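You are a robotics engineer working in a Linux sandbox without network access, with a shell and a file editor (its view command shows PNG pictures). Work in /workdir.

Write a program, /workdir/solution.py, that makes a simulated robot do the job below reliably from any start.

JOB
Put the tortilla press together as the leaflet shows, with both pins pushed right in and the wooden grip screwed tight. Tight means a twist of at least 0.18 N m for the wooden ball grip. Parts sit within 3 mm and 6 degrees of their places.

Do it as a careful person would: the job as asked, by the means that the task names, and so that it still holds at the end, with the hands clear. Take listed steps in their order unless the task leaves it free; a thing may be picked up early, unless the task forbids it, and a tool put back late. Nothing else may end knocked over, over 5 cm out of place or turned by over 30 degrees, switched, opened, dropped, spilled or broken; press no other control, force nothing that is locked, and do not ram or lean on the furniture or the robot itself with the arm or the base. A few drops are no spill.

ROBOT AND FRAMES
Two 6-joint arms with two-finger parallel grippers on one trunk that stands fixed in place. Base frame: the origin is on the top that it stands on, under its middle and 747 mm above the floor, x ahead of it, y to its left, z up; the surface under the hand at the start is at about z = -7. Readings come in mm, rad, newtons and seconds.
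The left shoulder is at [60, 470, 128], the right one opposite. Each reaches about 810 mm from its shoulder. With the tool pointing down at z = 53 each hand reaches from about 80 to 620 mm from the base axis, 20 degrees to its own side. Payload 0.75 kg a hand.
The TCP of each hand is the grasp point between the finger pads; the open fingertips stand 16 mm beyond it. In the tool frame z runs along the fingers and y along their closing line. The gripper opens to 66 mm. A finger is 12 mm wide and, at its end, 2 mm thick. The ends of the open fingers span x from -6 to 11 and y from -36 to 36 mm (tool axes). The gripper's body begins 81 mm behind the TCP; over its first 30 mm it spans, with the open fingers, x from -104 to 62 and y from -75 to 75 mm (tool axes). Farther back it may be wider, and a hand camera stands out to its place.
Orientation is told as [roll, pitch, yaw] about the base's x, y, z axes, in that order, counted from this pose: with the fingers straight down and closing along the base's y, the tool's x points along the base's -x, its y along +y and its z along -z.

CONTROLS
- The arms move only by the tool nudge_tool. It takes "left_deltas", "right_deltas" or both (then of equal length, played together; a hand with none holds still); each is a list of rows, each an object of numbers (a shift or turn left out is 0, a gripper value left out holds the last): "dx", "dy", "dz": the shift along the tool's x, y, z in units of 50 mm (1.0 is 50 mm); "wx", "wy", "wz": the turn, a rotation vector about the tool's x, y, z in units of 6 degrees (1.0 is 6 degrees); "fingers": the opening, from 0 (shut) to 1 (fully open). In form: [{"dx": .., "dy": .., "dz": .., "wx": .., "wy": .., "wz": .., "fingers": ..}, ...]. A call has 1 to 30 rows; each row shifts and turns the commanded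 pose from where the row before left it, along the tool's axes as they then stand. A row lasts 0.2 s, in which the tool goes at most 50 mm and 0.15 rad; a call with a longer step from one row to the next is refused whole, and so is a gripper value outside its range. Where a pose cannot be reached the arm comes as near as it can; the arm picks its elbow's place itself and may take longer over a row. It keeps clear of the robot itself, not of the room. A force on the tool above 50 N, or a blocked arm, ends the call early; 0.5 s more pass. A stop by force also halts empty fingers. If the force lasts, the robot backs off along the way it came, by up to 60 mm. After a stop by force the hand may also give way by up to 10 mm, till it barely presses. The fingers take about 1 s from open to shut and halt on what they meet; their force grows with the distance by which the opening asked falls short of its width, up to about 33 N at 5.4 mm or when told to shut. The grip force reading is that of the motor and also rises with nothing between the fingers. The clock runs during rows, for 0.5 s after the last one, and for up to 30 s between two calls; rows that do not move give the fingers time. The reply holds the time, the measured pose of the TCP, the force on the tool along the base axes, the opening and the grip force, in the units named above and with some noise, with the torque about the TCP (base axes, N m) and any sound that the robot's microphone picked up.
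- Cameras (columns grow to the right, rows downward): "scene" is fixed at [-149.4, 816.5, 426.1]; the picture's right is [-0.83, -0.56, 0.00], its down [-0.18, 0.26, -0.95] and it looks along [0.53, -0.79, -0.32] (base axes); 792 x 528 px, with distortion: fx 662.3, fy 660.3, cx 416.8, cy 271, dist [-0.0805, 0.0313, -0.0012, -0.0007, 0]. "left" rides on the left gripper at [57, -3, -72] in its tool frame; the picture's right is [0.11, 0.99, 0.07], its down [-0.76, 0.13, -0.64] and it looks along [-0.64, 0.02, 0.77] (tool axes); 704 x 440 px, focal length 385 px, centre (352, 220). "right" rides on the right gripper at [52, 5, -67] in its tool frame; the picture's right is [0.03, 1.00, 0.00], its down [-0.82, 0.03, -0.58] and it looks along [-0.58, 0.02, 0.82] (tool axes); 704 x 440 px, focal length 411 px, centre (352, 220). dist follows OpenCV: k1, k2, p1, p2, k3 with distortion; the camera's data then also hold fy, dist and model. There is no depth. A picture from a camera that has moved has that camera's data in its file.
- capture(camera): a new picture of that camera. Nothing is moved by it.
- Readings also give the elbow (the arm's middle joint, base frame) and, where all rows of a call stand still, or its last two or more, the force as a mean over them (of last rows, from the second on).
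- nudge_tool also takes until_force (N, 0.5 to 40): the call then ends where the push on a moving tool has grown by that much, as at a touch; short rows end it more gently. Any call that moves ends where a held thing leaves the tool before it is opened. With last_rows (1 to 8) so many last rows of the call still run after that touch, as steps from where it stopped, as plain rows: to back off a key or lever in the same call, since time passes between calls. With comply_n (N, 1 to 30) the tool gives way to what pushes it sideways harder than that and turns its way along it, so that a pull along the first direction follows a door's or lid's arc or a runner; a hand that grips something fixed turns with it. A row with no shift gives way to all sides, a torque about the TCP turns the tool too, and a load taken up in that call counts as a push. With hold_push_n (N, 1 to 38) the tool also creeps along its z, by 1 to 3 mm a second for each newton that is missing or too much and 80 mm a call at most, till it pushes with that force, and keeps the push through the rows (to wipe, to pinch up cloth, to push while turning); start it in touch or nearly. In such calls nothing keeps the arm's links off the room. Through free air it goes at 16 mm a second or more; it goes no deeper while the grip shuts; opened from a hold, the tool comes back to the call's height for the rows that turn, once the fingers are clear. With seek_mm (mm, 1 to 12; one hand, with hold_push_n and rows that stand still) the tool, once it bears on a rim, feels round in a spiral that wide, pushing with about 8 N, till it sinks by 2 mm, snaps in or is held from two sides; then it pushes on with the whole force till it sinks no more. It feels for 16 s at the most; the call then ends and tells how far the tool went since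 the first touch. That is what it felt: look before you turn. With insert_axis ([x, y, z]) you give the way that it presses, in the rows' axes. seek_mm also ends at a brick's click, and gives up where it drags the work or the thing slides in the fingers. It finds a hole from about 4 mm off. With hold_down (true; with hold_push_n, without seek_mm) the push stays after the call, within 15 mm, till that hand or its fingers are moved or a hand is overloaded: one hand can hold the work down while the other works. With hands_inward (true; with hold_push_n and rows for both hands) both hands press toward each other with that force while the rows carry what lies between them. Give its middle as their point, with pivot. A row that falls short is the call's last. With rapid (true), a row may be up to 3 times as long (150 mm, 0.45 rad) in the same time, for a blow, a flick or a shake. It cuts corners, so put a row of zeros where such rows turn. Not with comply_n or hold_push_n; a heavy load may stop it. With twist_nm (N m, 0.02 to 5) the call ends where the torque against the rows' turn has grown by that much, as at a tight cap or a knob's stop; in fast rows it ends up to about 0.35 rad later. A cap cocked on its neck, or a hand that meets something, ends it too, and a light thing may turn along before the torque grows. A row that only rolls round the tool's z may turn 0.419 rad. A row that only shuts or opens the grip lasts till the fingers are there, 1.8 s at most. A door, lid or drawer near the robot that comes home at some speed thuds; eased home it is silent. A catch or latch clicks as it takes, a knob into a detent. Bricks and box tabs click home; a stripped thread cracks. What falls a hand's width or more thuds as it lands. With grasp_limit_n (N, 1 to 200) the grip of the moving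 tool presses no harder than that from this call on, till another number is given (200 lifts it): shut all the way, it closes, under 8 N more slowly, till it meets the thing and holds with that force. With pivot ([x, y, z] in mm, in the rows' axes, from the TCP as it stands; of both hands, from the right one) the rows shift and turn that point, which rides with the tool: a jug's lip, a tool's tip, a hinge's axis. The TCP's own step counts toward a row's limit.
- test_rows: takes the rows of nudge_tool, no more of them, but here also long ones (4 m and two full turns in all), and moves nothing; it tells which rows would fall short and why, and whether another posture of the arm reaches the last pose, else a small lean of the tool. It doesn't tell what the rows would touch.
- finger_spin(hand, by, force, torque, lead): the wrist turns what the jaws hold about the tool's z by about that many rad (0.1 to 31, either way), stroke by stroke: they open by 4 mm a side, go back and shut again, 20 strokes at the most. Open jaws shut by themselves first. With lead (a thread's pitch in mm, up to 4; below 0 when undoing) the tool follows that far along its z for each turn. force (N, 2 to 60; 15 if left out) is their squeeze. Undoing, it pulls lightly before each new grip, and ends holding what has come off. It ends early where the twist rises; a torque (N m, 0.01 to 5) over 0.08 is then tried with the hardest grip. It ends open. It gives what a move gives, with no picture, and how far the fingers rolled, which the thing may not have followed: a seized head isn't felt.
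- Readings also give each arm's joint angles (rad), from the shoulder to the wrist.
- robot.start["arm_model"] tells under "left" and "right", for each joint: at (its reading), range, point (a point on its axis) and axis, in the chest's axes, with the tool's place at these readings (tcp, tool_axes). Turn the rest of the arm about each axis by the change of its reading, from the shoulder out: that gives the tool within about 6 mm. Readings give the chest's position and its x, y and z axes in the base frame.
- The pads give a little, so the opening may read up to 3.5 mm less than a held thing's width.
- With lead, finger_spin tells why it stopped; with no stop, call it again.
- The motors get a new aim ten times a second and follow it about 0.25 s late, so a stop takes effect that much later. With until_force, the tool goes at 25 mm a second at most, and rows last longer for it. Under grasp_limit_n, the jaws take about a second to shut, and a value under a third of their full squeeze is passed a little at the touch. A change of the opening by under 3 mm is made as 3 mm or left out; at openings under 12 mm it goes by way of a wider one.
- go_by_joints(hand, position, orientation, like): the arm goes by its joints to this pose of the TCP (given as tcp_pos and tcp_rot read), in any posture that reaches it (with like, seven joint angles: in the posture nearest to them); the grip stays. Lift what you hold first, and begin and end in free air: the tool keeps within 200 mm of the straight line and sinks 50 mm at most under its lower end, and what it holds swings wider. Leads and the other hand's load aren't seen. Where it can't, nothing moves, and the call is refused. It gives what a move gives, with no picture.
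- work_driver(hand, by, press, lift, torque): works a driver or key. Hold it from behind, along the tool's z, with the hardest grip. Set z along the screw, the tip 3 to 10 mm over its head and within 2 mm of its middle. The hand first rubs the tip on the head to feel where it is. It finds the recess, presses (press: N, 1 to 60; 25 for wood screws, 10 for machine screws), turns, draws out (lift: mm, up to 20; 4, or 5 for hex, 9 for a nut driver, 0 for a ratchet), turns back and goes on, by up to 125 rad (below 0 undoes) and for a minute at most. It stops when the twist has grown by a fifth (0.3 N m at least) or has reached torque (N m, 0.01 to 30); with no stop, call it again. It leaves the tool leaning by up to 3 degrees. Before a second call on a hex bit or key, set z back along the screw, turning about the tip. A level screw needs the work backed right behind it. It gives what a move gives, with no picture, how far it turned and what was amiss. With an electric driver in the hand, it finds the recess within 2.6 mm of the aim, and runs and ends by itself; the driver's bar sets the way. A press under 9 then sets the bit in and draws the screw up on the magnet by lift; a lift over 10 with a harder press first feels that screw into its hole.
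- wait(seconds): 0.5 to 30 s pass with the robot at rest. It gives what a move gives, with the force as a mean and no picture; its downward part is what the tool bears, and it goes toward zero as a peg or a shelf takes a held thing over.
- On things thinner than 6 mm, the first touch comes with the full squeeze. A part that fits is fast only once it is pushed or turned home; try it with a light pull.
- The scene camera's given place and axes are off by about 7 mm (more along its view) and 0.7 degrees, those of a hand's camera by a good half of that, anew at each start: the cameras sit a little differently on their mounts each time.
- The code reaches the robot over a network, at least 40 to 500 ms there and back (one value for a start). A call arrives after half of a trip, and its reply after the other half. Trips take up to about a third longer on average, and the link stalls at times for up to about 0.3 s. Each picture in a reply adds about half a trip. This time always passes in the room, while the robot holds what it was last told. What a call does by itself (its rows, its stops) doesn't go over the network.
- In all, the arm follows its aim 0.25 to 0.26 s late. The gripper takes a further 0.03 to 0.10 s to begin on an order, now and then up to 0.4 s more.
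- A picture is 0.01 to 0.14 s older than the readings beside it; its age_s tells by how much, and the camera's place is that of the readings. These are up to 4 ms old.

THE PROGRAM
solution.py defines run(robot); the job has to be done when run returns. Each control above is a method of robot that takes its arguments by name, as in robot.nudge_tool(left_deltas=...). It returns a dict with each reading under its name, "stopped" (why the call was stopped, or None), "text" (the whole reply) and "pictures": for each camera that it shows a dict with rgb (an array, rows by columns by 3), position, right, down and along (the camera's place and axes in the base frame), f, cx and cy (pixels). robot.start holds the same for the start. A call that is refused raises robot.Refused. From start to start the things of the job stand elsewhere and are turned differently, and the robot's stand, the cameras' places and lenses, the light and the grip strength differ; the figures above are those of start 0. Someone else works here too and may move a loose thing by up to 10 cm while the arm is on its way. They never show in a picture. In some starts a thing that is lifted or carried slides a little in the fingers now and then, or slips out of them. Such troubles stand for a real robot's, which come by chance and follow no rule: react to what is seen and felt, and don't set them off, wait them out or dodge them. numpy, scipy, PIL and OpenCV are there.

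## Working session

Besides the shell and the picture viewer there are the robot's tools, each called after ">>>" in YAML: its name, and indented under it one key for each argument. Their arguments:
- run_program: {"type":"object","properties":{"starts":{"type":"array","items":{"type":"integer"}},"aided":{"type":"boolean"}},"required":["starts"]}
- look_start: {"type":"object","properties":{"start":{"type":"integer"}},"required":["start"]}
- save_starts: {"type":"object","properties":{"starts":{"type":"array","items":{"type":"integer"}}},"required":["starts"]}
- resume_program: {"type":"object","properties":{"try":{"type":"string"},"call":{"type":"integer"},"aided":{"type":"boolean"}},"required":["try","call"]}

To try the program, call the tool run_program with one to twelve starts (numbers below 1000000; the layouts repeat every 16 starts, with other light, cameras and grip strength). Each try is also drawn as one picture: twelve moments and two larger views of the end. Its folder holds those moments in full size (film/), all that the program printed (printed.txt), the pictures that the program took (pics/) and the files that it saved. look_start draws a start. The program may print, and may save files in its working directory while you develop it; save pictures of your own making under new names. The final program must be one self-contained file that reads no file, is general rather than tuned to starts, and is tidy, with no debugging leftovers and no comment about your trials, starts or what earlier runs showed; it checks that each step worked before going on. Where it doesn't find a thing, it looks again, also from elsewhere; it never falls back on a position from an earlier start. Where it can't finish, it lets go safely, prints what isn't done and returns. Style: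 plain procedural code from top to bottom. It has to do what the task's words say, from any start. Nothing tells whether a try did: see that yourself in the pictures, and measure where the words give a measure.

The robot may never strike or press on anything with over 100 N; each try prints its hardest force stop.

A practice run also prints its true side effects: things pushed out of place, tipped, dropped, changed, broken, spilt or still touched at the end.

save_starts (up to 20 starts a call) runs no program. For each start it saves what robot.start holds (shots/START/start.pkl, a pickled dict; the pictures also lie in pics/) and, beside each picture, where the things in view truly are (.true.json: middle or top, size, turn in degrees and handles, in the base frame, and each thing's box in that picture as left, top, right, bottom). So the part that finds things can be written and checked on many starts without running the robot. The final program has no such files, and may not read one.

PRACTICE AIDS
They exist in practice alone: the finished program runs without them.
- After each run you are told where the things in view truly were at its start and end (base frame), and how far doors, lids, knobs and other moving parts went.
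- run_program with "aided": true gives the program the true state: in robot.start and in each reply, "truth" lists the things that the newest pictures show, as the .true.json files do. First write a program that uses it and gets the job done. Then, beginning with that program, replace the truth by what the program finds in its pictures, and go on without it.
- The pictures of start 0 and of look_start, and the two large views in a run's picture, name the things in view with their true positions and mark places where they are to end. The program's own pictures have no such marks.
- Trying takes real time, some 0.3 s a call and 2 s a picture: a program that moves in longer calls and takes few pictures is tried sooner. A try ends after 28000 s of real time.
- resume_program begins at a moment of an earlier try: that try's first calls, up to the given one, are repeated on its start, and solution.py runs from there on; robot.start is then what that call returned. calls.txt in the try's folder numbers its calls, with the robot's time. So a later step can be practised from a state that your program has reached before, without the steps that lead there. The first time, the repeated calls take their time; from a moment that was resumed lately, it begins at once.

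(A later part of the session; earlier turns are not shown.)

View /tmp/m.png

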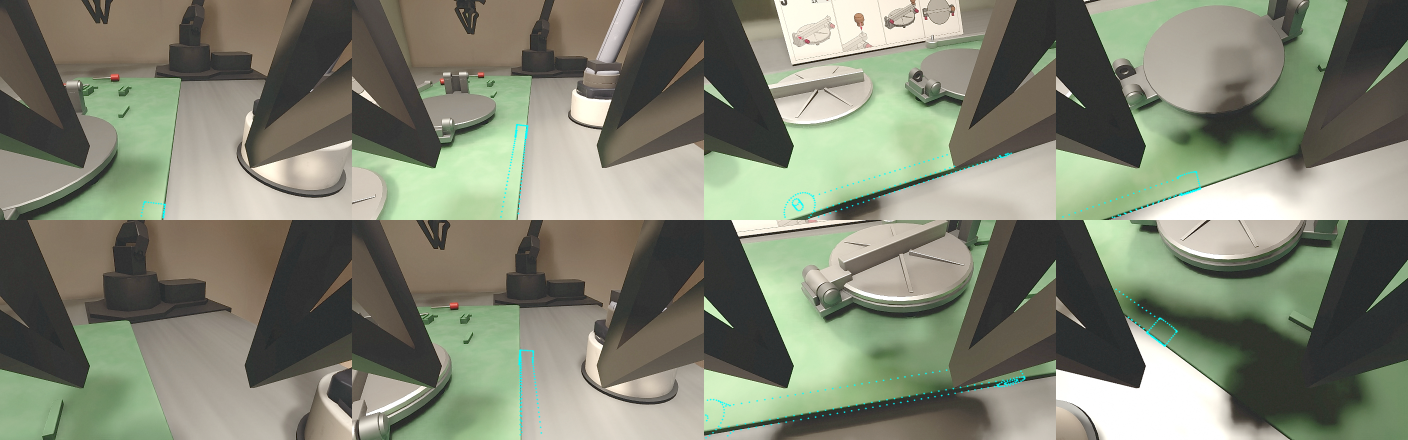

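```bash
cd /workdir/dev; ls; wc -l p[0-9]_*.py; cat p2_find.py
```

```text
build.py
calls.py
crop.py
ed.py
fing.py
fit0.pkl
fit0.py
fit1.py
fit2.py
geo.py
jt.py
lay.py
lib.py
models.py
mont.py
nt.sh
o_aim.py
o_at.py
o_bias.py
o_board.py
o_bore.py
o_creep.py
o_drag.py
o_eye.py
o_false.py
o_find.py
o_flip.py
o_fric.py
o_gm.py
o_gm2.py
o_gr.py
o_hold.py
o_j.py
o_lev.py
o_lie.py
o_loc.py
o_lv.py
o_marks.py
o_mem.py
o_miss.py
o_mouth.py
o_out.py
o_pin.py
o_pl.py
o_pq.py
o_rel.py
o_room.py
o_sl.py
o_slide.py
o_srch.py
o_st.py
o_sur.py
o_tip.py
o_tip2.py
o_top.py
o_tr.py
o_tw.py
o_twin.py
o_vw.py
ov.py
p1_core.py
p2_find.py
p3_move.py
p4_look.py
p5_take.py
p6_slide.py
p7_pins.py
p8_grip.py
p9_run.py
probe_lib.py
rp.py
t1.py
t2.py
t3.py
t4.py
t_end.py
t_grip.py
t_id.py
t_pin.py
t_push.py
t_settle.py
t_survey.py
th.pkl
wrap.py
  576 p1_core.py
  185 p2_find.py
  239 p3_move.py
   76 p4_look.py
  301 p5_take.py
  201 p6_slide.py
  133 p7_pins.py
   97 p8_grip.py
   86 p9_run.py
 1894 total
# ---------------------------------------------------------------- finding the parts

GREEN = np.array([-0.7, -0.3])
CELL = 2.5
GRID = np.dstack(np.meshgrid(np.arange(70, 640, CELL), np.arange(-620, 660, CELL), 0, indexing="ij"))
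COLOUR = {"base": "not green", "plate": "not green", "lever": "not green", "grip": "wood",
          "first pin": "red", "second pin": "red"}
MIDDLE = {"base": 18 * Z, "plate": 5 * Z, "lever": BAR_MIDDLE, "grip": 23 * Z,
          "first pin": ZERO, "second pin": ZERO}
# How a part may rest: its tilt about its y in degrees, the height of its middle over the board,
# and how many of its headings look alike from afar.
RESTS = {"base": [(0, 18, 2)], "plate": [(0, 5, 1)], "lever": [(0, 10, 2), (90, 3, 2), (-90, 3, 2)],
         "first pin": [(0, 10, 1)], "second pin": [(0, 10, 1)],
         "grip": [(0, 21, 1), (180, 10, 1), (85, 12, 8), (130, 12, 8)]}
SLANT = {"base": 0.002, "plate": 0.02, "lever": 0.04, "grip": (0.1, 0.1, 0),
         "first pin": (0, 0.2, 0), "second pin": (0, 0.2, 0)}
TWIN = {"first pin": "second pin", "second pin": "first pin", "lever": "plate"}


def ground():
    return where("base")[2, 3] if "base" in W["est"] else 4.0


def middle(name):
    return spot(name, MIDDLE[name])


def learn_colours(hand, shots):
    """Notes how grey and the board's green look to this camera."""
    tints = np.vstack([shot["tint"][(shot["free"] > 0) & (shot["rgb"][..., 1] > 50)][::20]
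                       for shot in shots])
    greenness = (tints @ GREEN).clip(-0.25, 0.6)
    divide = np.percentile(greenness, (10, 95)).mean()
    for _ in range(6):
        grey = greenness < divide
        divide = 0.55 * np.median(greenness[grey]) + 0.45 * np.median(greenness[~grey])
    W["colours"][hand] = np.median(tints[grey], 0), divide


def coloured(shot, colour):
    grey, divide = W["colours"][shot["hand"]]
    red, blue = np.moveaxis(shot["tint"] - grey, 2, 0)
    if colour == "red":
        return (red > 0.4) & (red - blue > 0.35)
    if colour == "wood":
        return (red > 0.12) & (red - blue > 0.3) & (blue < -0.5 * red)
    return (shot["tint"] @ GREEN > divide) == (colour == "green")


def camera_of(shot):
    return place(shot["hand"] + " camera", W["est"], shot["joints"])[0]


def from_above(shot, image, height):
    """The image as it would lie on a level plane; zero where the camera doesn't see well."""
    camera = camera_of(shot)
    near = np.linalg.norm(GRID - camera[:3, 3], axis=2) < 1.8 * camera[2, 3] + 30
    return sample(np.float32(image) * shot["free"], project(shot, camera, GRID + height * Z)) * near


def find_board(shots):
    """The green board's middle, with x toward the leaflet, and its half width and length."""
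    votes = sum(from_above(shot, coloured(shot, "green") - 0.4, ground()) for shot in shots)
    green = cv2.morphologyEx(np.uint8(votes > 0), cv2.MORPH_OPEN, np.ones((9, 9), np.uint8))
    patches = cv2.connectedComponents(green)[1]
    board = (green > 0) & (np.bincount(patches.ravel())[patches] > 1500)
    if board.sum() < 5000:
        raise Setback("the green board isn't in sight")
    centre, sides, angle = cv2.minAreaRect(np.float32(GRID[board][:, :2]))
    across = np.arctan(np.tan((angle + 90 * (sides[0] > sides[1])) * DEG))
    W["board"], W["board size"] = pose((*centre, 0), across * Z), np.sort(sides) / 2


def footprint(name, T, points):
    """Which of the points lie straight below the part when it has that pose."""
    below = points.reshape(-1, 3) * [1, 1, 0] - 200 * Z
    return behind(name, T, T[:3, 3] + 1e5 * Z, below).reshape(points.shape[:-1])


def resting(name, at, yaw, tilt, height):
    return (pose((*at[:2], ground() + height * size()), yaw * Z) @ turn(tilt * DEG * Y)
            @ pose(-size() * MIDDLE[name]))


def mistaken(name):
    """Whether the part would lie inside another one that looks like it."""
    if TWIN.get(name) not in W["est"]:
        return False
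    point = apply(inv(where(TWIN[name])), middle(name)) / size()
    return hidden(SHAPES[TWIN[name]]["hulls"], point, point[None], 3)[0]


def standing_out(shot):
    """Where the picture differs from its wider surroundings, as on a slim thing on any ground."""
    around = np.float32(cv2.medianBlur(np.ascontiguousarray(shot["rgb"]), 71))
    return (abs(shot["rgb"] - around) / (around + 14)).max(2) > 0.13


def outline_matches(shot, name):
    """Places and turns at which the part's colour and outline show, each with its score."""
    height = ground() + RESTS[name][0][1]
    solid = coloured(shot, "not green") - 0.5
    solid = from_above(shot, 0.5 * solid + standing_out(shot) if name == "lever" else solid, height)
    colour = cv2.GaussianBlur(from_above(shot, coloured(shot, COLOUR[name]), height), (0, 0), 2)
    allowed = (colour > 0.35) & (apply(inv(W["board"]), GRID)[..., 0] < W["board size"][0] + 12)
    if name in PINS and TWIN[name] in W["est"]:
        eye = camera_of(shot)[:3, 3]
        rays = unit(GRID + height * Z - eye)
        allowed &= np.linalg.norm(np.cross(rays, middle(TWIN[name]) - eye), axis=2) > 14
    if not allowed.any():
        return []
    half = 54
    cells = CELL * np.dstack(np.mgrid[-half:half + 1, -half:half + 1, 0:1])
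    template = np.float32(footprint(name, resting(name, ZERO, 0, 0, 0), cells))
    template = cv2.GaussianBlur(template, (0, 0), 1) - cv2.GaussianBlur(template, (0, 0), 5)
    template /= template.clip(0).sum()
    yaws = [0] if name == "grip" else range(0, 180 if name == "lever" else 360, 5)
    area = find_objects(np.uint8(solid != 0))[0]
    scores = np.array([cv2.filter2D(solid[area], -1, cv2.warpAffine(
        template, cv2.getRotationMatrix2D((half, half), yaw, 1), template.shape),
        borderType=cv2.BORDER_CONSTANT) for yaw in yaws])
    scores += colour[area] * (COLOUR[name] != "not green")
    scores *= allowed[area]
    peaks = (scores > 0.3) & (scores == maximum_filter(scores, (7, 17, 17), mode=("wrap", "nearest", "nearest")))
    return [(scores[k, i, j], GRID[area][i, j], yaws[k] * DEG, shot) for k, i, j in np.argwhere(peaks)]


def likeness(name, shots):
    """How well these pictures bear out a part's pose; about zero if it isn't there.
    Of the lever only the ends count, since any straight edge looks like its bar."""
    total = 0
    for shot in shots:
        edges = in_sight(shot, name, W["est"])
        if name == "lever":
            edges = [rows[abs(edges[0][:, 1] - BAR_MIDDLE[1]) > 85] for rows in edges]
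        if len(edges[0]) >= 15:
            strength = nearest_edges(shot, *predict(shot, name, W["est"], *edges)[:2], 1.3)[2]
            total += (strength.mean() - 0.8 * GOOD_FIT) * len(strength) ** 0.75
    return total


def try_pose(name, guess, doubt, shots, own, limit):
    """Fits a guess of a pose to its own picture and then to the others, leaving the filter as it is.
    Gives the likeness, the new estimates and their covariance."""
    start, result = (W["est"], W["cov"]), (0, W["est"], W["cov"])
    W["est"], W["cov"] = dict(start[0]), start[1].copy()
    assume(name, guess, *doubt)
    if see(own, name, limit):
        for shot in shots:
            if shot is not own:
                see(shot, name)
        if not mistaken(name):
            result = likeness(name, shots), W["est"], W["cov"]
    W["est"], W["cov"] = start
    return result


def look_alikes(T):
    """Poses in which the lever's bar lies on the same line, with the stud up or to a side."""
    bar = pose(size() * BAR_MIDDLE)
    poses = [T @ bar @ pose(slide * Y, roll * DEG * Y) @ turn(swing * DEG * Z) @ inv(bar)
             for slide, roll, swing in product((0, -22, 22), range(0, 360, 90), (0, 180))]
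    return [T for T in poses if T[2, 2] > -0.7]


def search(name, shots, close=False):
    """Looks for a part anywhere in these pictures."""
    matches, guesses = [match for shot in shots for match in outline_matches(shot, name)], []
    if name in W["est"]:
        attach(name, None)
        guesses += product([where(name)] + ([seat(name)] if name in EYE else []), shots)
    for _, at, yaw, shot in sorted(matches, key=lambda match: -match[0])[:2 if name == "grip" else 6]:
        for tilt, height, turns in RESTS[name]:
            guesses += [(resting(name, at, yaw + 2 * np.pi * i / turns, tilt, height), shot)
                        for i in range(turns)]
    tried = [(0, W["est"], W["cov"])]
    for T, own in guesses:
        up = abs(T[2, :3])
        tried.append(try_pose(name, T, (30 - 25 * up, SLANT[name] + 0.2 * up), shots, own, 9))
    proof, est, cov = max(tried, key=itemgetter(0))
    if proof and close and name == "lever":
        tried += [try_pose(name, T, ((6, 9, 6), (0.02, 0.06, 0.02)), shots, own, 25)
                  for T, own in product(look_alikes(est[name]), (shots[0], shots[2]))]
    proof, W["est"], W["cov"] = max(tried, key=itemgetter(0))
    return proof > 0
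```

```bash
cd /workdir/dev; cat p1_core.py; cat build.py
```

```text
"""Puts the tortilla press together: top plate, pin, lever, pin, ball grip.

Edge models of the parts are fitted to the pictures of the hand cameras. One Kalman filter
holds the poses of the parts, their size and the errors of both arms and cameras.
Lengths are in mm and angles in rad; a pose is a 4 x 4 matrix in the robot's base frame.
"""
from itertools import product
from operator import itemgetter

import cv2
import numpy as np
from scipy.ndimage import find_objects, maximum_filter
from scipy.spatial import ConvexHull
from scipy.spatial.transform import Rotation

X, Y, Z = np.eye(3)
ZERO = np.zeros(3)
DEG = np.pi / 180
HANDS = ("left", "right")
OTHER = {"left": "right", "right": "left"}
SIDE = {"left": 1, "right": -1}
PINS = ("first pin", "second pin")
PARTS = ("base", "plate", "lever", "grip") + PINS
STEPS = ("plate", "first pin", "lever", "second pin", "grip")
OWNER = {"base": "right", "plate": "left", "lever": "right", "grip": "left",
         "first pin": "right", "second pin": "right"}
ATTEMPTS = 20

W = {}  # all that the program knows at the moment; filled by begin()


class Setback(Exception):
    """A step hasn't worked, and has to be begun anew."""


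# ---------------------------------------------------------------- poses

def unit(v):
    return v / (np.linalg.norm(v, axis=-1, keepdims=True) + 1e-12)


def length(v):
    return float(np.linalg.norm(v))


def wrap(angle):
    return (angle + np.pi) % (2 * np.pi) - np.pi


def heading(v):
    return np.arctan2(v[1], v[0])


def pose(shift=ZERO, rotation=ZERO):
    T = np.eye(4)
    T[:3, :3] = cv2.Rodrigues(np.array(rotation, float))[0]
    T[:3, 3] = shift
    return T


def turn(rotation):
    return pose(ZERO, rotation)


def inv(T):
    return np.linalg.inv(T)


def apply(T, points):
    return np.asarray(points) @ T[:3, :3].T + T[:3, 3]


def rotation_of(T):
    return Rotation.from_matrix(T[:3, :3]).as_rotvec()


def raised(T, height):
    return pose(height * Z) @ T


# ---------------------------------------------------------------- shapes of the parts
# A solid is (edges, planes). An edge row holds a point, its tangent, and for the contour of a
# round body its signed radius and taper. A plane row holds an outward normal and an offset.

def spread(a, b, gap):
    count = max(2, round(abs(b - a) / gap))
    return a + (b - a) * (np.arange(count) + 0.5) / count


def line(a, b, gap):
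    a, b = np.array(a, float), np.array(b, float)
    return np.array([[*(a + t * (b - a)), *unit(b - a), 0, 0]
                     for t in spread(0, 1, gap / length(b - a))])


def box(low, high, gap=3.0):
    low, high = np.array(low, float), np.array(high, float)
    corners = [np.where([i & 1, i & 2, i & 4], high, low) for i in range(8)]
    edges = [line(corners[i], corners[i | bit], gap)
             for i in range(8) for bit in (1, 2, 4) if not i & bit]
    return np.vstack(edges), np.vstack([np.c_[np.eye(3), high], np.c_[-np.eye(3), -low]])


def ring(axis, centre, radius, gap=2.0):
    angles = spread(0, 2 * np.pi, gap / radius)[:, None]
    out = np.cos(angles) * np.roll(axis, 1) + np.sin(angles) * np.roll(axis, 2)
    return np.c_[centre + radius * out, np.cross(axis, out), 0 * out[:, :2]], np.zeros((0, 4))


def cone(axis, centre, ends, radii, gap=2.0, rims=(0, 1)):
    centre = np.array(centre, float)
    taper = (radii[1] - radii[0]) / (ends[1] - ends[0])
    edges = [ring(axis, centre + axis * ends[i], radii[i], gap)[0] for i in rims]
    edges += [[[*(centre + axis * t), *axis, side * (radii[0] + taper * (t - ends[0])), taper]]
              for t in spread(*ends, gap) for side in (1, -1)]
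    facets = 48 if radii[0] > 30 else 16
    normals = ring(axis, ZERO, 1.0, 2 * np.pi / facets)[0][:, :3] - taper * axis
    offsets = normals @ (centre + axis * ends[0]) + radii[0] * np.cos(np.pi / facets)
    lids = [[*axis, centre @ axis + ends[1]], [*-axis, -centre @ axis - ends[0]]]
    return np.vstack(edges), np.vstack([np.c_[normals, offsets] / np.hypot(1, taper), lids])


def fillet(axis, centre, radius, tapers):
    """The contour of the rounded edge between two cones."""
    return np.array([[*centre, *axis, side * radius, taper]
                     for taper in spread(*tapers, 0.05) for side in (1, -1)]), np.zeros((0, 4))


def shape(*solids):
    return {"edges": np.vstack([edges for edges, _ in solids]),
            "hulls": [planes for _, planes in solids if len(planes)]}


# The base's y runs from its tall ears to its low ears; the pins go in from its +x side.
LOW_HINGE = np.array([0, 97.2, 28.6])
TALL_HINGE = np.array([0, -97.3, 53.6])
EAR_FACE = 23.1
KNUCKLE = np.array([0, 97.3, 8.9])
BAR_MIDDLE = np.array([0, 102.7, -2.15])
STUD_TOP = np.array([0, 201.9, 16.0])
PIN_TIP = np.array([54.1, 0, 0])
PIN_SHOULDER = 9.1
BOSS_TOP = 5.3
EYE = {"plate": KNUCKLE, "lever": ZERO}
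HINGE = {"plate": LOW_HINGE, "lever": TALL_HINGE, "first pin": LOW_HINGE, "second pin": TALL_HINGE}


def base_shape():
    solids = [cone(Z, ZERO, (11.5, 18.7), (81, 81), 5),
              box((-22.8, 70, 10.2), (22.8, 111.8, 17.6)),
              box((-22.8, -111.8, 10.2), (22.8, -70, 17.6)),
              box((-14, 107.2, 16), (14, 111.3, 28.3)),
              box((-9.2, -111.4, 16), (9.2, -107.5, 53.2))]
    for hinge, inner in ((LOW_HINGE, 13.5), (TALL_HINGE, 8.7)):
        for a, b in ((inner, EAR_FACE), (-EAR_FACE, -inner)):
            edges, planes = cone(X, hinge, (a, b), (8.75, 8.75))
            solids.append((edges[edges[:, 2] > hinge[2] - 0.01], planes))
            edges, planes = box((a, hinge[1] - 8.75, 16), (b, hinge[1] + 8.75, hinge[2]), 2.5)
            solids.append((edges[edges[:, 5] > 0.5], planes))
        solids += [ring(X, hinge + x * X, 4.25, 1.2) for x in (EAR_FACE, inner)]
        solids.append(cone(X, hinge, (-25.3, -EAR_FACE), (7.1, 7.1), rims=(0,)))
    return shape(*solids)


PIN_SHAPE = shape(cone(X, ZERO, (-9.1, -7.6), (7.5, 8.85)),
                  cone(X, ZERO, (-7.6, PIN_SHOULDER), (8.85, 8.85), 1.2, rims=(1,)),
                  cone(X, ZERO, (PIN_SHOULDER, 50.5), (3.02, 3.02), rims=()),
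                  fillet(X, 50.5 * X, 3.02, (-0.15, -0.55)),
                  cone(X, ZERO, (50.5, PIN_TIP[0]), (3.02, 1.1), 1.2, rims=(1,)))
SHAPES = {
    "base": base_shape(),
    "plate": shape(cone(Z, ZERO, (0, 4.2), (79, 79), 5, rims=(1,)),
                   cone(Z, ZERO, (4.2, 6.8), (79, 76.4), 5, rims=(1,)),
                   box((-5.6, -65.7, 6.8), (5.6, 71.1, 24.2), 4),
                   box((-12, 67.6, 3.8), (12, 92, 14.2)),
                   cone(X, KNUCKLE, (-12.2, 12.2), (8.7, 8.7)),
                   ring(X, KNUCKLE + 12.2 * X, 4.1, 1.5), ring(X, KNUCKLE - 12.2 * X, 4.1, 1.5)),
    "lever": shape(box((-6.6, 5, -8.6), (6.6, 193, 4.3), 5),
                   cone(X, ZERO, (-7.6, 7.6), (8.7, 8.7)),
                   ring(X, 7.6 * X, 4.1, 1.5), ring(X, -7.6 * X, 4.1, 1.5),
                   cone(Z, STUD_TOP * Y, (-8.8, BOSS_TOP), (12.2, 12.2)),
                   cone(Z, STUD_TOP * Y, (BOSS_TOP, STUD_TOP[2]), (2.6, 2.6), 1.5)),
    "grip": shape(cone(Z, ZERO, (0, 13.1), (10.6, 10.6)), ring(Z, ZERO, 3.8),
                  cone(Z, ZERO, (13.1, 17.2), (10.6, 15.8), rims=(1,)),
                  cone(Z, ZERO, (17.2, 29.3), (15.8, 15.8), rims=()),
                  cone(Z, ZERO, (29.3, 34.6), (15.8, 13))),
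    "first pin": PIN_SHAPE,
    "second pin": PIN_SHAPE,
}

# One finger in the tool's axes, with y counted outward from its pad.
FINGER_EDGES = np.vstack([line((-2.6, 0.3, 13), (-14.7, 3.6, -21.7), 1.5),
                          line((-0.6, 0, 16.3), (5.7, 0, 16.5), 0.7),
                          line((9.3, 2.7, 13.3), (15, 15, -15.3), 1.3)])
FINGER_BODIES = (np.array([(-1.4, 0, 16.3), (6.5, 0, 16.5), (7, 1.5, 16), (-26, 6.6, -54),
                           (16.4, 17.8, -22), (16.4, 4, -22), (16, 24, -30), (-26, 34, -54)]),
                 np.array([(16, 6, -30), (16, 24, -30), (10, 32, -40), (-10, 44, -54),
                           (-24, 8, -54), (18, 26, -50), (18, 7, -50)]))
HAND_BODY = box((-104, -75, -130), (62, 75, -81), 25)


def both_fingers(points, opening):
    return [(points + opening / 2 * Y) * [1, side, 1] for side in (1, -1)]


def outline(edges, eye):
    """The points and tangents of the edges, with the contours as they appear from eye."""
    points, tangents = edges[:, :3].copy(), edges[:, 3:6].copy()
    real = np.ones(len(edges), bool)
    i = np.flatnonzero(edges[:, 6])
    axis, radius, taper = tangents[i], edges[i, 6:7], edges[i, 7:8]
    along = ((eye - points[i]) * axis).sum(1, keepdims=True)
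    across = eye - points[i] - along * axis
    cos = (abs(radius) + taper * along) / (np.linalg.norm(across, axis=1, keepdims=True) + 1e-9)
    real[i] = abs(cos[:, 0]) < 0.98
    cos, across = cos.clip(-1, 1), unit(across)
    out = cos * across + np.sign(radius) * np.sqrt(1 - cos ** 2) * np.cross(axis, across)
    points[i] += abs(radius) * out
    tangents[i] = axis + taper * out
    return points[real], tangents[real]


def hidden(hulls, eye, points, grow=-0.15):
    """Which points lie in or behind one of the convex hulls."""
    result = np.zeros(len(points), bool)
    for planes in hulls:
        rate = (points - eye) @ planes[:, :3].T
        rate[abs(rate) < 1e-9] = 1e-9
        t = (planes[:, 3] + grow - planes[:, :3] @ eye) / rate
        enter = np.where(rate < 0, t, 0).max(1, initial=0)
        result |= enter < np.where(rate > 0, t, 1).min(1, initial=1)
    return result


# ---------------------------------------------------------------- the arms

SHOULDER = {hand: np.array([60, 470 * SIDE[hand], 128.0]) for hand in HANDS}
UPPER_ARM = np.array([59.55, 0, 300])
FOREARM = 300.0
HAND_LENGTH = 199.8
JOINT_LOW = np.array([-2.0, -0.8, 0.55, -2.9, 0.25, -2.95])
JOINT_HIGH = np.array([2.0, 1.17, 2.9, 2.9, 2.12, 2.95])
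JOINT_SAG = np.array([0, 0.012, 0, 0, 0, 0])
JOINT_LAG = np.array([0.005, 0.0125, 0.0075, 0.004, 0.005, 0.006])


def chain(hand, q):
    """The tool's pose at these joint angles, and each joint's twist about the origin."""
    waist = turn(q[0] * Z)
    upper = waist @ turn(q[1] * Y)
    fore = upper @ pose(UPPER_ARM, q[2] * Y) @ turn(q[3] * Z)
    wrist = fore @ pose(FOREARM * Z, q[4] * Y)
    joints = ((waist, 2), (upper, 1), (upper @ pose(UPPER_ARM), 1), (fore, 2), (wrist, 1), (wrist, 2))
    points = np.array([T[:3, 3] for T, _ in joints]) + SHOULDER[hand]
    axes = np.array([T[:3, i] for T, i in joints])
    tool = pose(SHOULDER[hand]) @ wrist @ pose(HAND_LENGTH * Z, q[5] * Z)
    return tool, np.c_[np.cross(points, axes), axes].T


def solve_arm(hand, tool):
    """The joint angles for this pose; out of reach they leave the elbow straight."""
    wrist = apply(tool, -HAND_LENGTH * Z) - SHOULDER[hand]
    upper, crook = length(UPPER_ARM), np.arctan2(UPPER_ARM[0], UPPER_ARM[2])
    cos = (wrist @ wrist - upper ** 2 - FOREARM ** 2) / (2 * upper * FOREARM)
    bend = np.arccos(np.clip(cos, -1, 1))
    lean = (np.arctan2(length(wrist[:2]), wrist[2]) - crook
            - np.arctan2(FOREARM * np.sin(bend), upper + FOREARM * np.cos(bend)))
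    M = (turn(heading(wrist) * Z) @ turn((lean + bend + crook) * Y)).T @ tool
    return np.array([heading(wrist), lean, bend + crook, np.arctan2(M[1, 2], M[0, 2]),
                     np.arccos(np.clip(M[2, 2], -1, 1)), np.arctan2(M[2, 1], -M[2, 0])])


def joints_for(hand, goal):
    """The joint readings at which the tool truly is at goal."""
    est = W["est"]
    return solve_arm(hand, inv(est[hand + " foot"]) @ goal @ inv(est[hand])) - est[hand + " joints"]


def joint_margin(hand, *goals):
    q = np.array([joints_for(hand, goal) for goal in goals])
    return min((q - JOINT_LOW).min(), (JOINT_HIGH - q).min())


# ---------------------------------------------------------------- the filter

NODES = [hand + end for hand in HANDS for end in (" foot", " joints", "", " camera")] + list(PARTS)
SLOT = {name: slice(6 * i, 6 * i + 6) for i, name in enumerate(NODES)}
STATES = 6 * len(NODES) + 1  # the last one is the size of the parts
WANDER = np.array([1.0, 1.0, 1.0, 0.004, 0.004, 0.004])  # what the joint offsets don't explain


def size():
    return W["est"]["size"]


def place(name, est, joints):
    """The pose of a node, and how each of the filter's states would twist it."""
    if name in HANDS:
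        foot, basis = place(name + " foot", est, joints)
        tool, basis[:, SLOT[name + " joints"]] = chain(name, joints[name] + est[name + " joints"])
        T = foot @ tool
    elif W["parent"].get(name):
        T, basis = place(W["parent"][name], est, joints)
    else:
        T, basis = np.eye(4), np.zeros((6, STATES))
    T = T @ est[name]
    R = T[:3, :3]
    basis[:, SLOT[name]] = np.block([[R, np.cross(T[:3, 3], R.T).T], [0 * R, R]])
    return T, basis


def where(name):
    return place(name, W["est"], W["joints"])[0]


def spot(name, point):
    """Where a point of a part's model is."""
    return apply(where(name), size() * np.array(point))


def corrected(est, change):
    new = {"size": est["size"] * (1 + change[-1])}
    for name in est.keys() - {"size"}:
        step = change[SLOT[name]]
        new[name] = est[name] + step if est[name].ndim == 1 else est[name] @ pose(step[:3], step[3:])
    return new


def loosen(name, shift, rotation):
    """Makes a pose less certain, along and about its own axes."""
    W["cov"][SLOT[name], SLOT[name]] += np.diag(np.r_[shift + ZERO, rotation + ZERO] ** 2)


def assume(name, value, shift, rotation, parent=None):
    W["est"][name], W["parent"][name] = value, parent
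    W["cov"][SLOT[name], :] = W["cov"][:, SLOT[name]] = 0
    loosen(name, shift, rotation)


def attach(name, parent):
    """From now on the part rides with parent; with None it lies still."""
    T, before = place(name, W["est"], W["joints"])
    W["est"][name], W["parent"][name] = (inv(where(parent)) @ T if parent else T), parent
    after = place(name, W["est"], W["joints"])[1]
    change = np.eye(STATES)
    change[SLOT[name]] += np.linalg.solve(after[:, SLOT[name]], before - after)
    W["cov"] = change @ W["cov"] @ change.T


def weigh(jacobian, misfit, weight):
    """The change of the states, and their covariance, after these measurements."""
    cov = np.linalg.solve(np.eye(STATES) + W["cov"] @ (jacobian.T * weight) @ jacobian, W["cov"])
    return cov @ (jacobian.T @ (weight * misfit)), (cov + cov.T) / 2


def read(reply):
    """Takes in the readings of a reply."""
    W["reply"] = reply
    for hand in HANDS:
        tool = pose(reply[hand + "_tcp_pos"],
                    Rotation.from_euler("xyz", reply[hand + "_tcp_rot"]).as_rotvec())
        q = solve_arm(hand, tool @ turn(np.pi * Y))
        keep = np.exp(-length(q - W["joints"].get(hand, q)) / 0.7 - 0.01)
        W["joints"] = {**W["joints"], hand: q}
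        W["est"][hand] = pose(keep * W["est"][hand][:3, 3], keep * rotation_of(W["est"][hand]))
        W["cov"][SLOT[hand], :] *= keep
        W["cov"][:, SLOT[hand]] *= keep
        loosen(hand, *np.split(WANDER * np.sqrt(1 - keep ** 2), 2))
    return reply


def opening(hand):
    return W["reply"][hand + "_opening"]


def begin(robot):
    W.update(robot=robot, est={"size": 1.03}, parent={}, joints={}, colours={}, held={}, fitted=set(),
             cov=np.zeros((STATES, STATES)), rounds=0, lead={hand: -JOINT_SAG for hand in HANDS})
    W["cov"][-1, -1] = 0.04 ** 2
    for hand in HANDS:
        assume(hand + " foot", np.eye(4), 5, 0.003)
        assume(hand + " joints", np.array([0, 0, 0, 0, 0.02, 0]), 0.012, (0.035, 0.035, 0.045))
        assume(hand, np.eye(4), WANDER[:3], WANDER[3:])
    read(robot.start)
    W["aim"] = dict(W["joints"])
    for hand in HANDS:
        picture = robot.start["pictures"][hand]
        axes = np.array([picture["right"], picture["down"], picture["along"]]).T
        mount = inv(chain(hand, W["joints"][hand])[0]) @ pose(picture["position"], rotation_of(axes))
        assume(hand + " camera", mount, (2.5, 2.5, 5), 0.005, hand)


# ---------------------------------------------------------------- seeing

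CONTRASTS = np.array([[1 / 3, 1 / 3, 1 / 3], [-3, 3, 0], [0, 2, -2]], np.float32)
BINS = 8


def project(shot, camera, points):
    local = (points - camera[:3, 3]) @ camera[:3, :3]
    return local[..., :2] / np.maximum(local[..., 2:], 1) * shot["f"] + shot["centre"]


def sample(image, pixels):
    return cv2.remap(image, pixels.astype(np.float32), None, cv2.INTER_LINEAR)


def snap(hand):
    """A new picture of a hand's camera, with its edges worked out."""
    picture = W["robot"].capture(camera=hand)["pictures"][hand]
    shot = {"hand": hand, "joints": W["joints"], "opening": {h: opening(h) for h in HANDS},
            "f": picture["f"], "centre": np.array([picture["cx"], picture["cy"]]) - 0.5,
            "rgb": picture["rgb"], "maps": {}}
    rgb = cv2.GaussianBlur(np.float32(picture["rgb"]), (0, 0), 0.8)
    level = 32 * (cv2.GaussianBlur(rgb, (0, 0), 5) + 14)
    gx = cv2.transform(cv2.Scharr(rgb, cv2.CV_32F, 1, 0) / level, CONTRASTS)
    gy = cv2.transform(cv2.Scharr(rgb, cv2.CV_32F, 0, 1) / level, CONTRASTS)
    xx, xy, yy = (np.einsum("ijk,ijk->ij", a, b) for a, b in ((gx, gx), (gx, gy), (gy, gy)))
    clutter = cv2.GaussianBlur(np.sqrt(xx + yy), (0, 0), 4) ** 2
    shot["tensor"] = np.dstack([xx, xy, yy, clutter])
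    fingers = np.zeros(xx.shape, np.uint8)
    for body in FINGER_BODIES:
        for points in both_fingers(body, opening(hand)):
            pixels = project(shot, W["est"][hand + " camera"], points)
            cv2.fillConvexPoly(fingers, cv2.convexHull(np.int32(pixels.round())), 1)
    shot["free"] = 1 - cv2.dilate(fingers, np.ones((9, 9), np.uint8))
    logs = np.log(cv2.GaussianBlur(rgb, (0, 0), 1) + 8)
    shot["tint"] = logs[..., ::2] - logs[..., 1:2]
    return shot


def edge_strength(tensor, nx, ny):
    """The gradient's energy along a normal, and how much like a sharp edge that is (0 to 1)."""
    energy = (tensor[..., 0] * nx * nx + 2 * tensor[..., 1] * nx * ny + tensor[..., 2] * ny * ny).clip(0)
    share = energy / (tensor[..., 0] + tensor[..., 2] + 1e-7)
    return energy, share ** 4 * energy / (energy + tensor[..., 3] + 0.012 ** 2)


def edge_maps(shot, reach, masked):
    """For each direction, how near the picture's points are to an edge of that direction (0 to 255),
    and how many pixels lie between these points."""
    known, pitch = shot["maps"], max(1, reach // 2)
    if not known:
        angles = np.arange(BINS, dtype=np.float32) * np.pi / BINS
        known["plain"] = [np.uint8(255 * edge_strength(shot["tensor"], np.cos(a), np.sin(a))[1] ** 2)
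                          for a in angles]
    if (reach, masked) not in known:
        kernel = np.ones((2 * reach - 1, 2 * reach - 1), np.uint8)
        maps = [cv2.GaussianBlur(cv2.dilate(m * shot["free"] if masked else m, kernel), (0, 0), 0.7 * reach)
                for m in known["plain"]]
        known[reach, masked] = np.array([np.pad(m[::pitch, ::pitch], 1) for m in maps])
    return known[reach, masked], pitch


def edge_score(maps, pitch, pixels, normals):
    """How well each set of pixels lies on edges with these normals."""
    bins = np.rint(np.arctan2(normals[..., 1], normals[..., 0]) * BINS / np.pi).astype(int) % BINS
    columns = (pixels[..., 0] / pitch + 1.5).clip(0, maps.shape[2] - 1).astype(int)
    rows = (pixels[..., 1] / pitch + 1.5).clip(0, maps.shape[1] - 1).astype(int)
    return maps[bins, rows, columns].mean(-1) / 255


def behind(name, T, eye, points):
    """Which of the points a part with that pose hides from eye."""
    return hidden(SHAPES[name]["hulls"], apply(inv(T), eye) / size(), apply(inv(T), points) / size())


def in_sight(shot, name, est):
    """The edge points of a part that nothing hides, and their tangents, in its own axes."""
    hand, scale = shot["hand"], est["size"]
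    if name == hand:
        return (np.vstack(both_fingers(FINGER_EDGES[:, :3], shot["opening"][hand])),
                np.vstack(both_fingers(FINGER_EDGES[:, 3:6], 0)))
    camera = place(hand + " camera", est, shot["joints"])[0]
    T, eye = place(name, est, shot["joints"])[0], camera[:3, 3]
    points, tangents = outline(SHAPES[name]["edges"], apply(inv(T), eye) / scale)
    world = apply(T, points * scale)
    pixels = project(shot, camera, world)
    seen = np.flatnonzero((sample(shot["free"], pixels[None])[0] > 0.5)
                          & (abs(pixels - shot["centre"]) < shot["centre"] - 3).all(1))
    for other in PARTS:
        if other in est:
            seen = seen[~behind(other, place(other, est, shot["joints"])[0], eye, world[seen])]
    back = inv(place(OTHER[hand], est, shot["joints"])[0])
    hulls = [ConvexHull(finger).equations * [1, 1, 1, -1] for body in FINGER_BODIES
             for finger in both_fingers(body, shot["opening"][OTHER[hand]])]
    seen = seen[~hidden(hulls, apply(back, eye), apply(back, world[seen]), 1.0)]
    return points[seen], tangents[seen]


def predict(shot, name, est, points, tangents):
    """The pixels of these edge points, their normals, and how the states would move the pixels."""
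    camera, camera_basis = place(shot["hand"] + " camera", est, shot["joints"])
    T, basis = place(name, est, shot["joints"])
    world = apply(T, points * (est["size"] if name in PARTS else 1))
    pixels = project(shot, camera, world)
    along = unit(project(shot, camera, world + 0.01 * tangents @ T[:3, :3].T) - pixels)
    depth = (world - camera[:3, 3]) @ camera[:3, 2]
    slope = ((shot["f"] * camera[:3, :2].T - (pixels - shot["centre"])[..., None] * camera[:3, 2])
             / depth[:, None, None])
    motion = np.concatenate([slope, np.cross(world[:, None], slope)], 2) @ (basis - camera_basis)
    if name in PARTS:
        motion[..., -1] = (slope * (world - T[:3, 3])[:, None]).sum(2)
    return pixels, along[:, ::-1] * [1, -1], motion


def nearest_edges(shot, pixels, normals, blur):
    """How far along each normal the likeliest edge lies, how sure that is, and how strong."""
    steps = np.arange(-3 * blur - 1, 3 * blur + 1.1, 0.5)
    tensor = sample(shot["tensor"], pixels[:, None] + steps[:, None] * normals[:, None])
    energy, strength = edge_strength(tensor, normals[:, :1], normals[:, 1:])
    slope = cv2.GaussianBlur(np.sqrt(energy), (5, 1), 1.0)
    before, here, after = slope[:, :-2], slope[:, 1:-1], slope[:, 2:]
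    peak = (here > before) & (here >= after)
    offsets = steps[1:-1] + 0.25 * peak * (before - after) / np.minimum(before - 2 * here + after, -1e-9)
    odds = peak * strength[:, 1:-1] ** 2 * np.exp(-0.5 * (offsets / blur) ** 2)
    best = np.arange(len(pixels)), odds.argmax(1)
    return offsets[best], odds[best] / (odds.sum(1) + 0.15), odds[best]


def likely_changes(shot, name, points, tangents, limit):
    """Searches what the filter deems possible, within about limit pixels, for changes that put
    the model on edges."""
    skip = max(1, len(points) // 130)
    pixels, normals, motion = predict(shot, name, W["est"], points[::skip], tangents[::skip])
    values, vectors = np.linalg.eigh(W["cov"])
    root = vectors * np.sqrt(values.clip(0))
    modes, sizes, directions = np.linalg.svd(motion.reshape(-1, STATES) @ root, full_matrices=False)
    modes, sizes = np.float32(modes[:, :7] * sizes[:7]), sizes[:7] / np.sqrt(len(pixels)) + 1e-6
    if sizes[0] < 1.5:
        return [np.zeros(STATES)]
    random = np.random.default_rng(0)
    kept, width = np.zeros((1, 7)), np.where(sizes > 1.5, np.minimum(1.3, limit / sizes), 0.3)
    for reach in [r for r in (8, 4) if min(sizes[0], limit) > 1.5 * r] + [2, 2, 1]:
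        tried = np.repeat(kept, 3000 // len(kept), 0)
        tried = np.vstack([kept, tried + width * random.standard_normal(tried.shape)])
        moved = np.float32(pixels) + (np.float32(tried) @ modes.T).reshape(len(tried), -1, 2)
        score = edge_score(*edge_maps(shot, reach, name in PARTS), moved, normals)
        kept = tried[np.argsort(0.002 * (tried ** 2).sum(1) - score)[:60]]
        width = np.minimum(0.7, 0.6 * reach / sizes)
    return [root @ directions[:7].T @ kept[0]] + ([np.zeros(STATES)] if sizes[0] < 8 else [])


def fit(shot, name, limit=40):
    """Fits a part to a picture. Gives the quality (0 to 1), the new estimates and covariance."""
    best = 0.0, W["est"], W["cov"]
    edges = in_sight(shot, name, W["est"])
    if len(edges[0]) < (50 if name == "base" else 15):
        return best
    for change in likely_changes(shot, name, *edges, limit):
        for step, blur in enumerate((2.5, 2.0, 1.5, 1.5, 1.2, 1.2)):
            est = corrected(W["est"], change)
            if step % 3 == 0:
                edges = in_sight(shot, name, est)
            if len(edges[0]) < 15:
                break
            pixels, normals, motion = predict(shot, name, est, *edges)
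            offsets, sure, strength = nearest_edges(shot, pixels, normals, blur)
            jacobian = np.einsum("ij,ijk->ik", normals, motion)
            weight = sure / blur ** 2 * min(0.6, 90 / len(sure))
            change, cov = weigh(jacobian, offsets + jacobian @ change, weight)
        else:
            if strength.mean() > best[0]:
                best = float(strength.mean()), corrected(W["est"], change), cov
    return best


GOOD_FIT = 0.18


def see(shot, name, limit=40):
    """Updates the filter if the part shows in the picture about where it is thought to be."""
    quality, est, cov = fit(shot, name, limit)
    if quality > GOOD_FIT:
        W["est"], W["cov"] = est, cov
    return quality > GOOD_FIT
# build.py [final | trial.py [run_dir mark]] -> solution.py
import sys,glob,pickle,base64,zlib
s='\n\n'.join(open(f).read() for f in sorted(glob.glob('/workdir/dev/p[0-9]_*.py')))
import re
if sys.argv[1:]==['final']: s=re.sub(r'(?m)^ *(note|mark)\(.*\n','',s)
else:
    s+=open('/workdir/dev/wrap.py').read()
    open('/workdir/dev/lib.py','w').write(s)
    if len(sys.argv)>2:
        m=[d for d in pickle.load(open(glob.glob('/workdir/runs/'+sys.argv[2]+'*')[0]+'/log.pkl','rb')) if d['call']=='mark' and sys.argv[3] in (d['tag'],str(d['n']))][-1]
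        s+='\nBLOB=%r\n_N[0]=%d\n'%(base64.b64encode(zlib.compress(pickle.dumps(m['state']))),m['n']);print('resume at call',m['n'])
    if len(sys.argv)>1: s+=open(sys.argv[1]).read()
open('/workdir/solution.py','w').write(s);compile(s,'s','exec')
```

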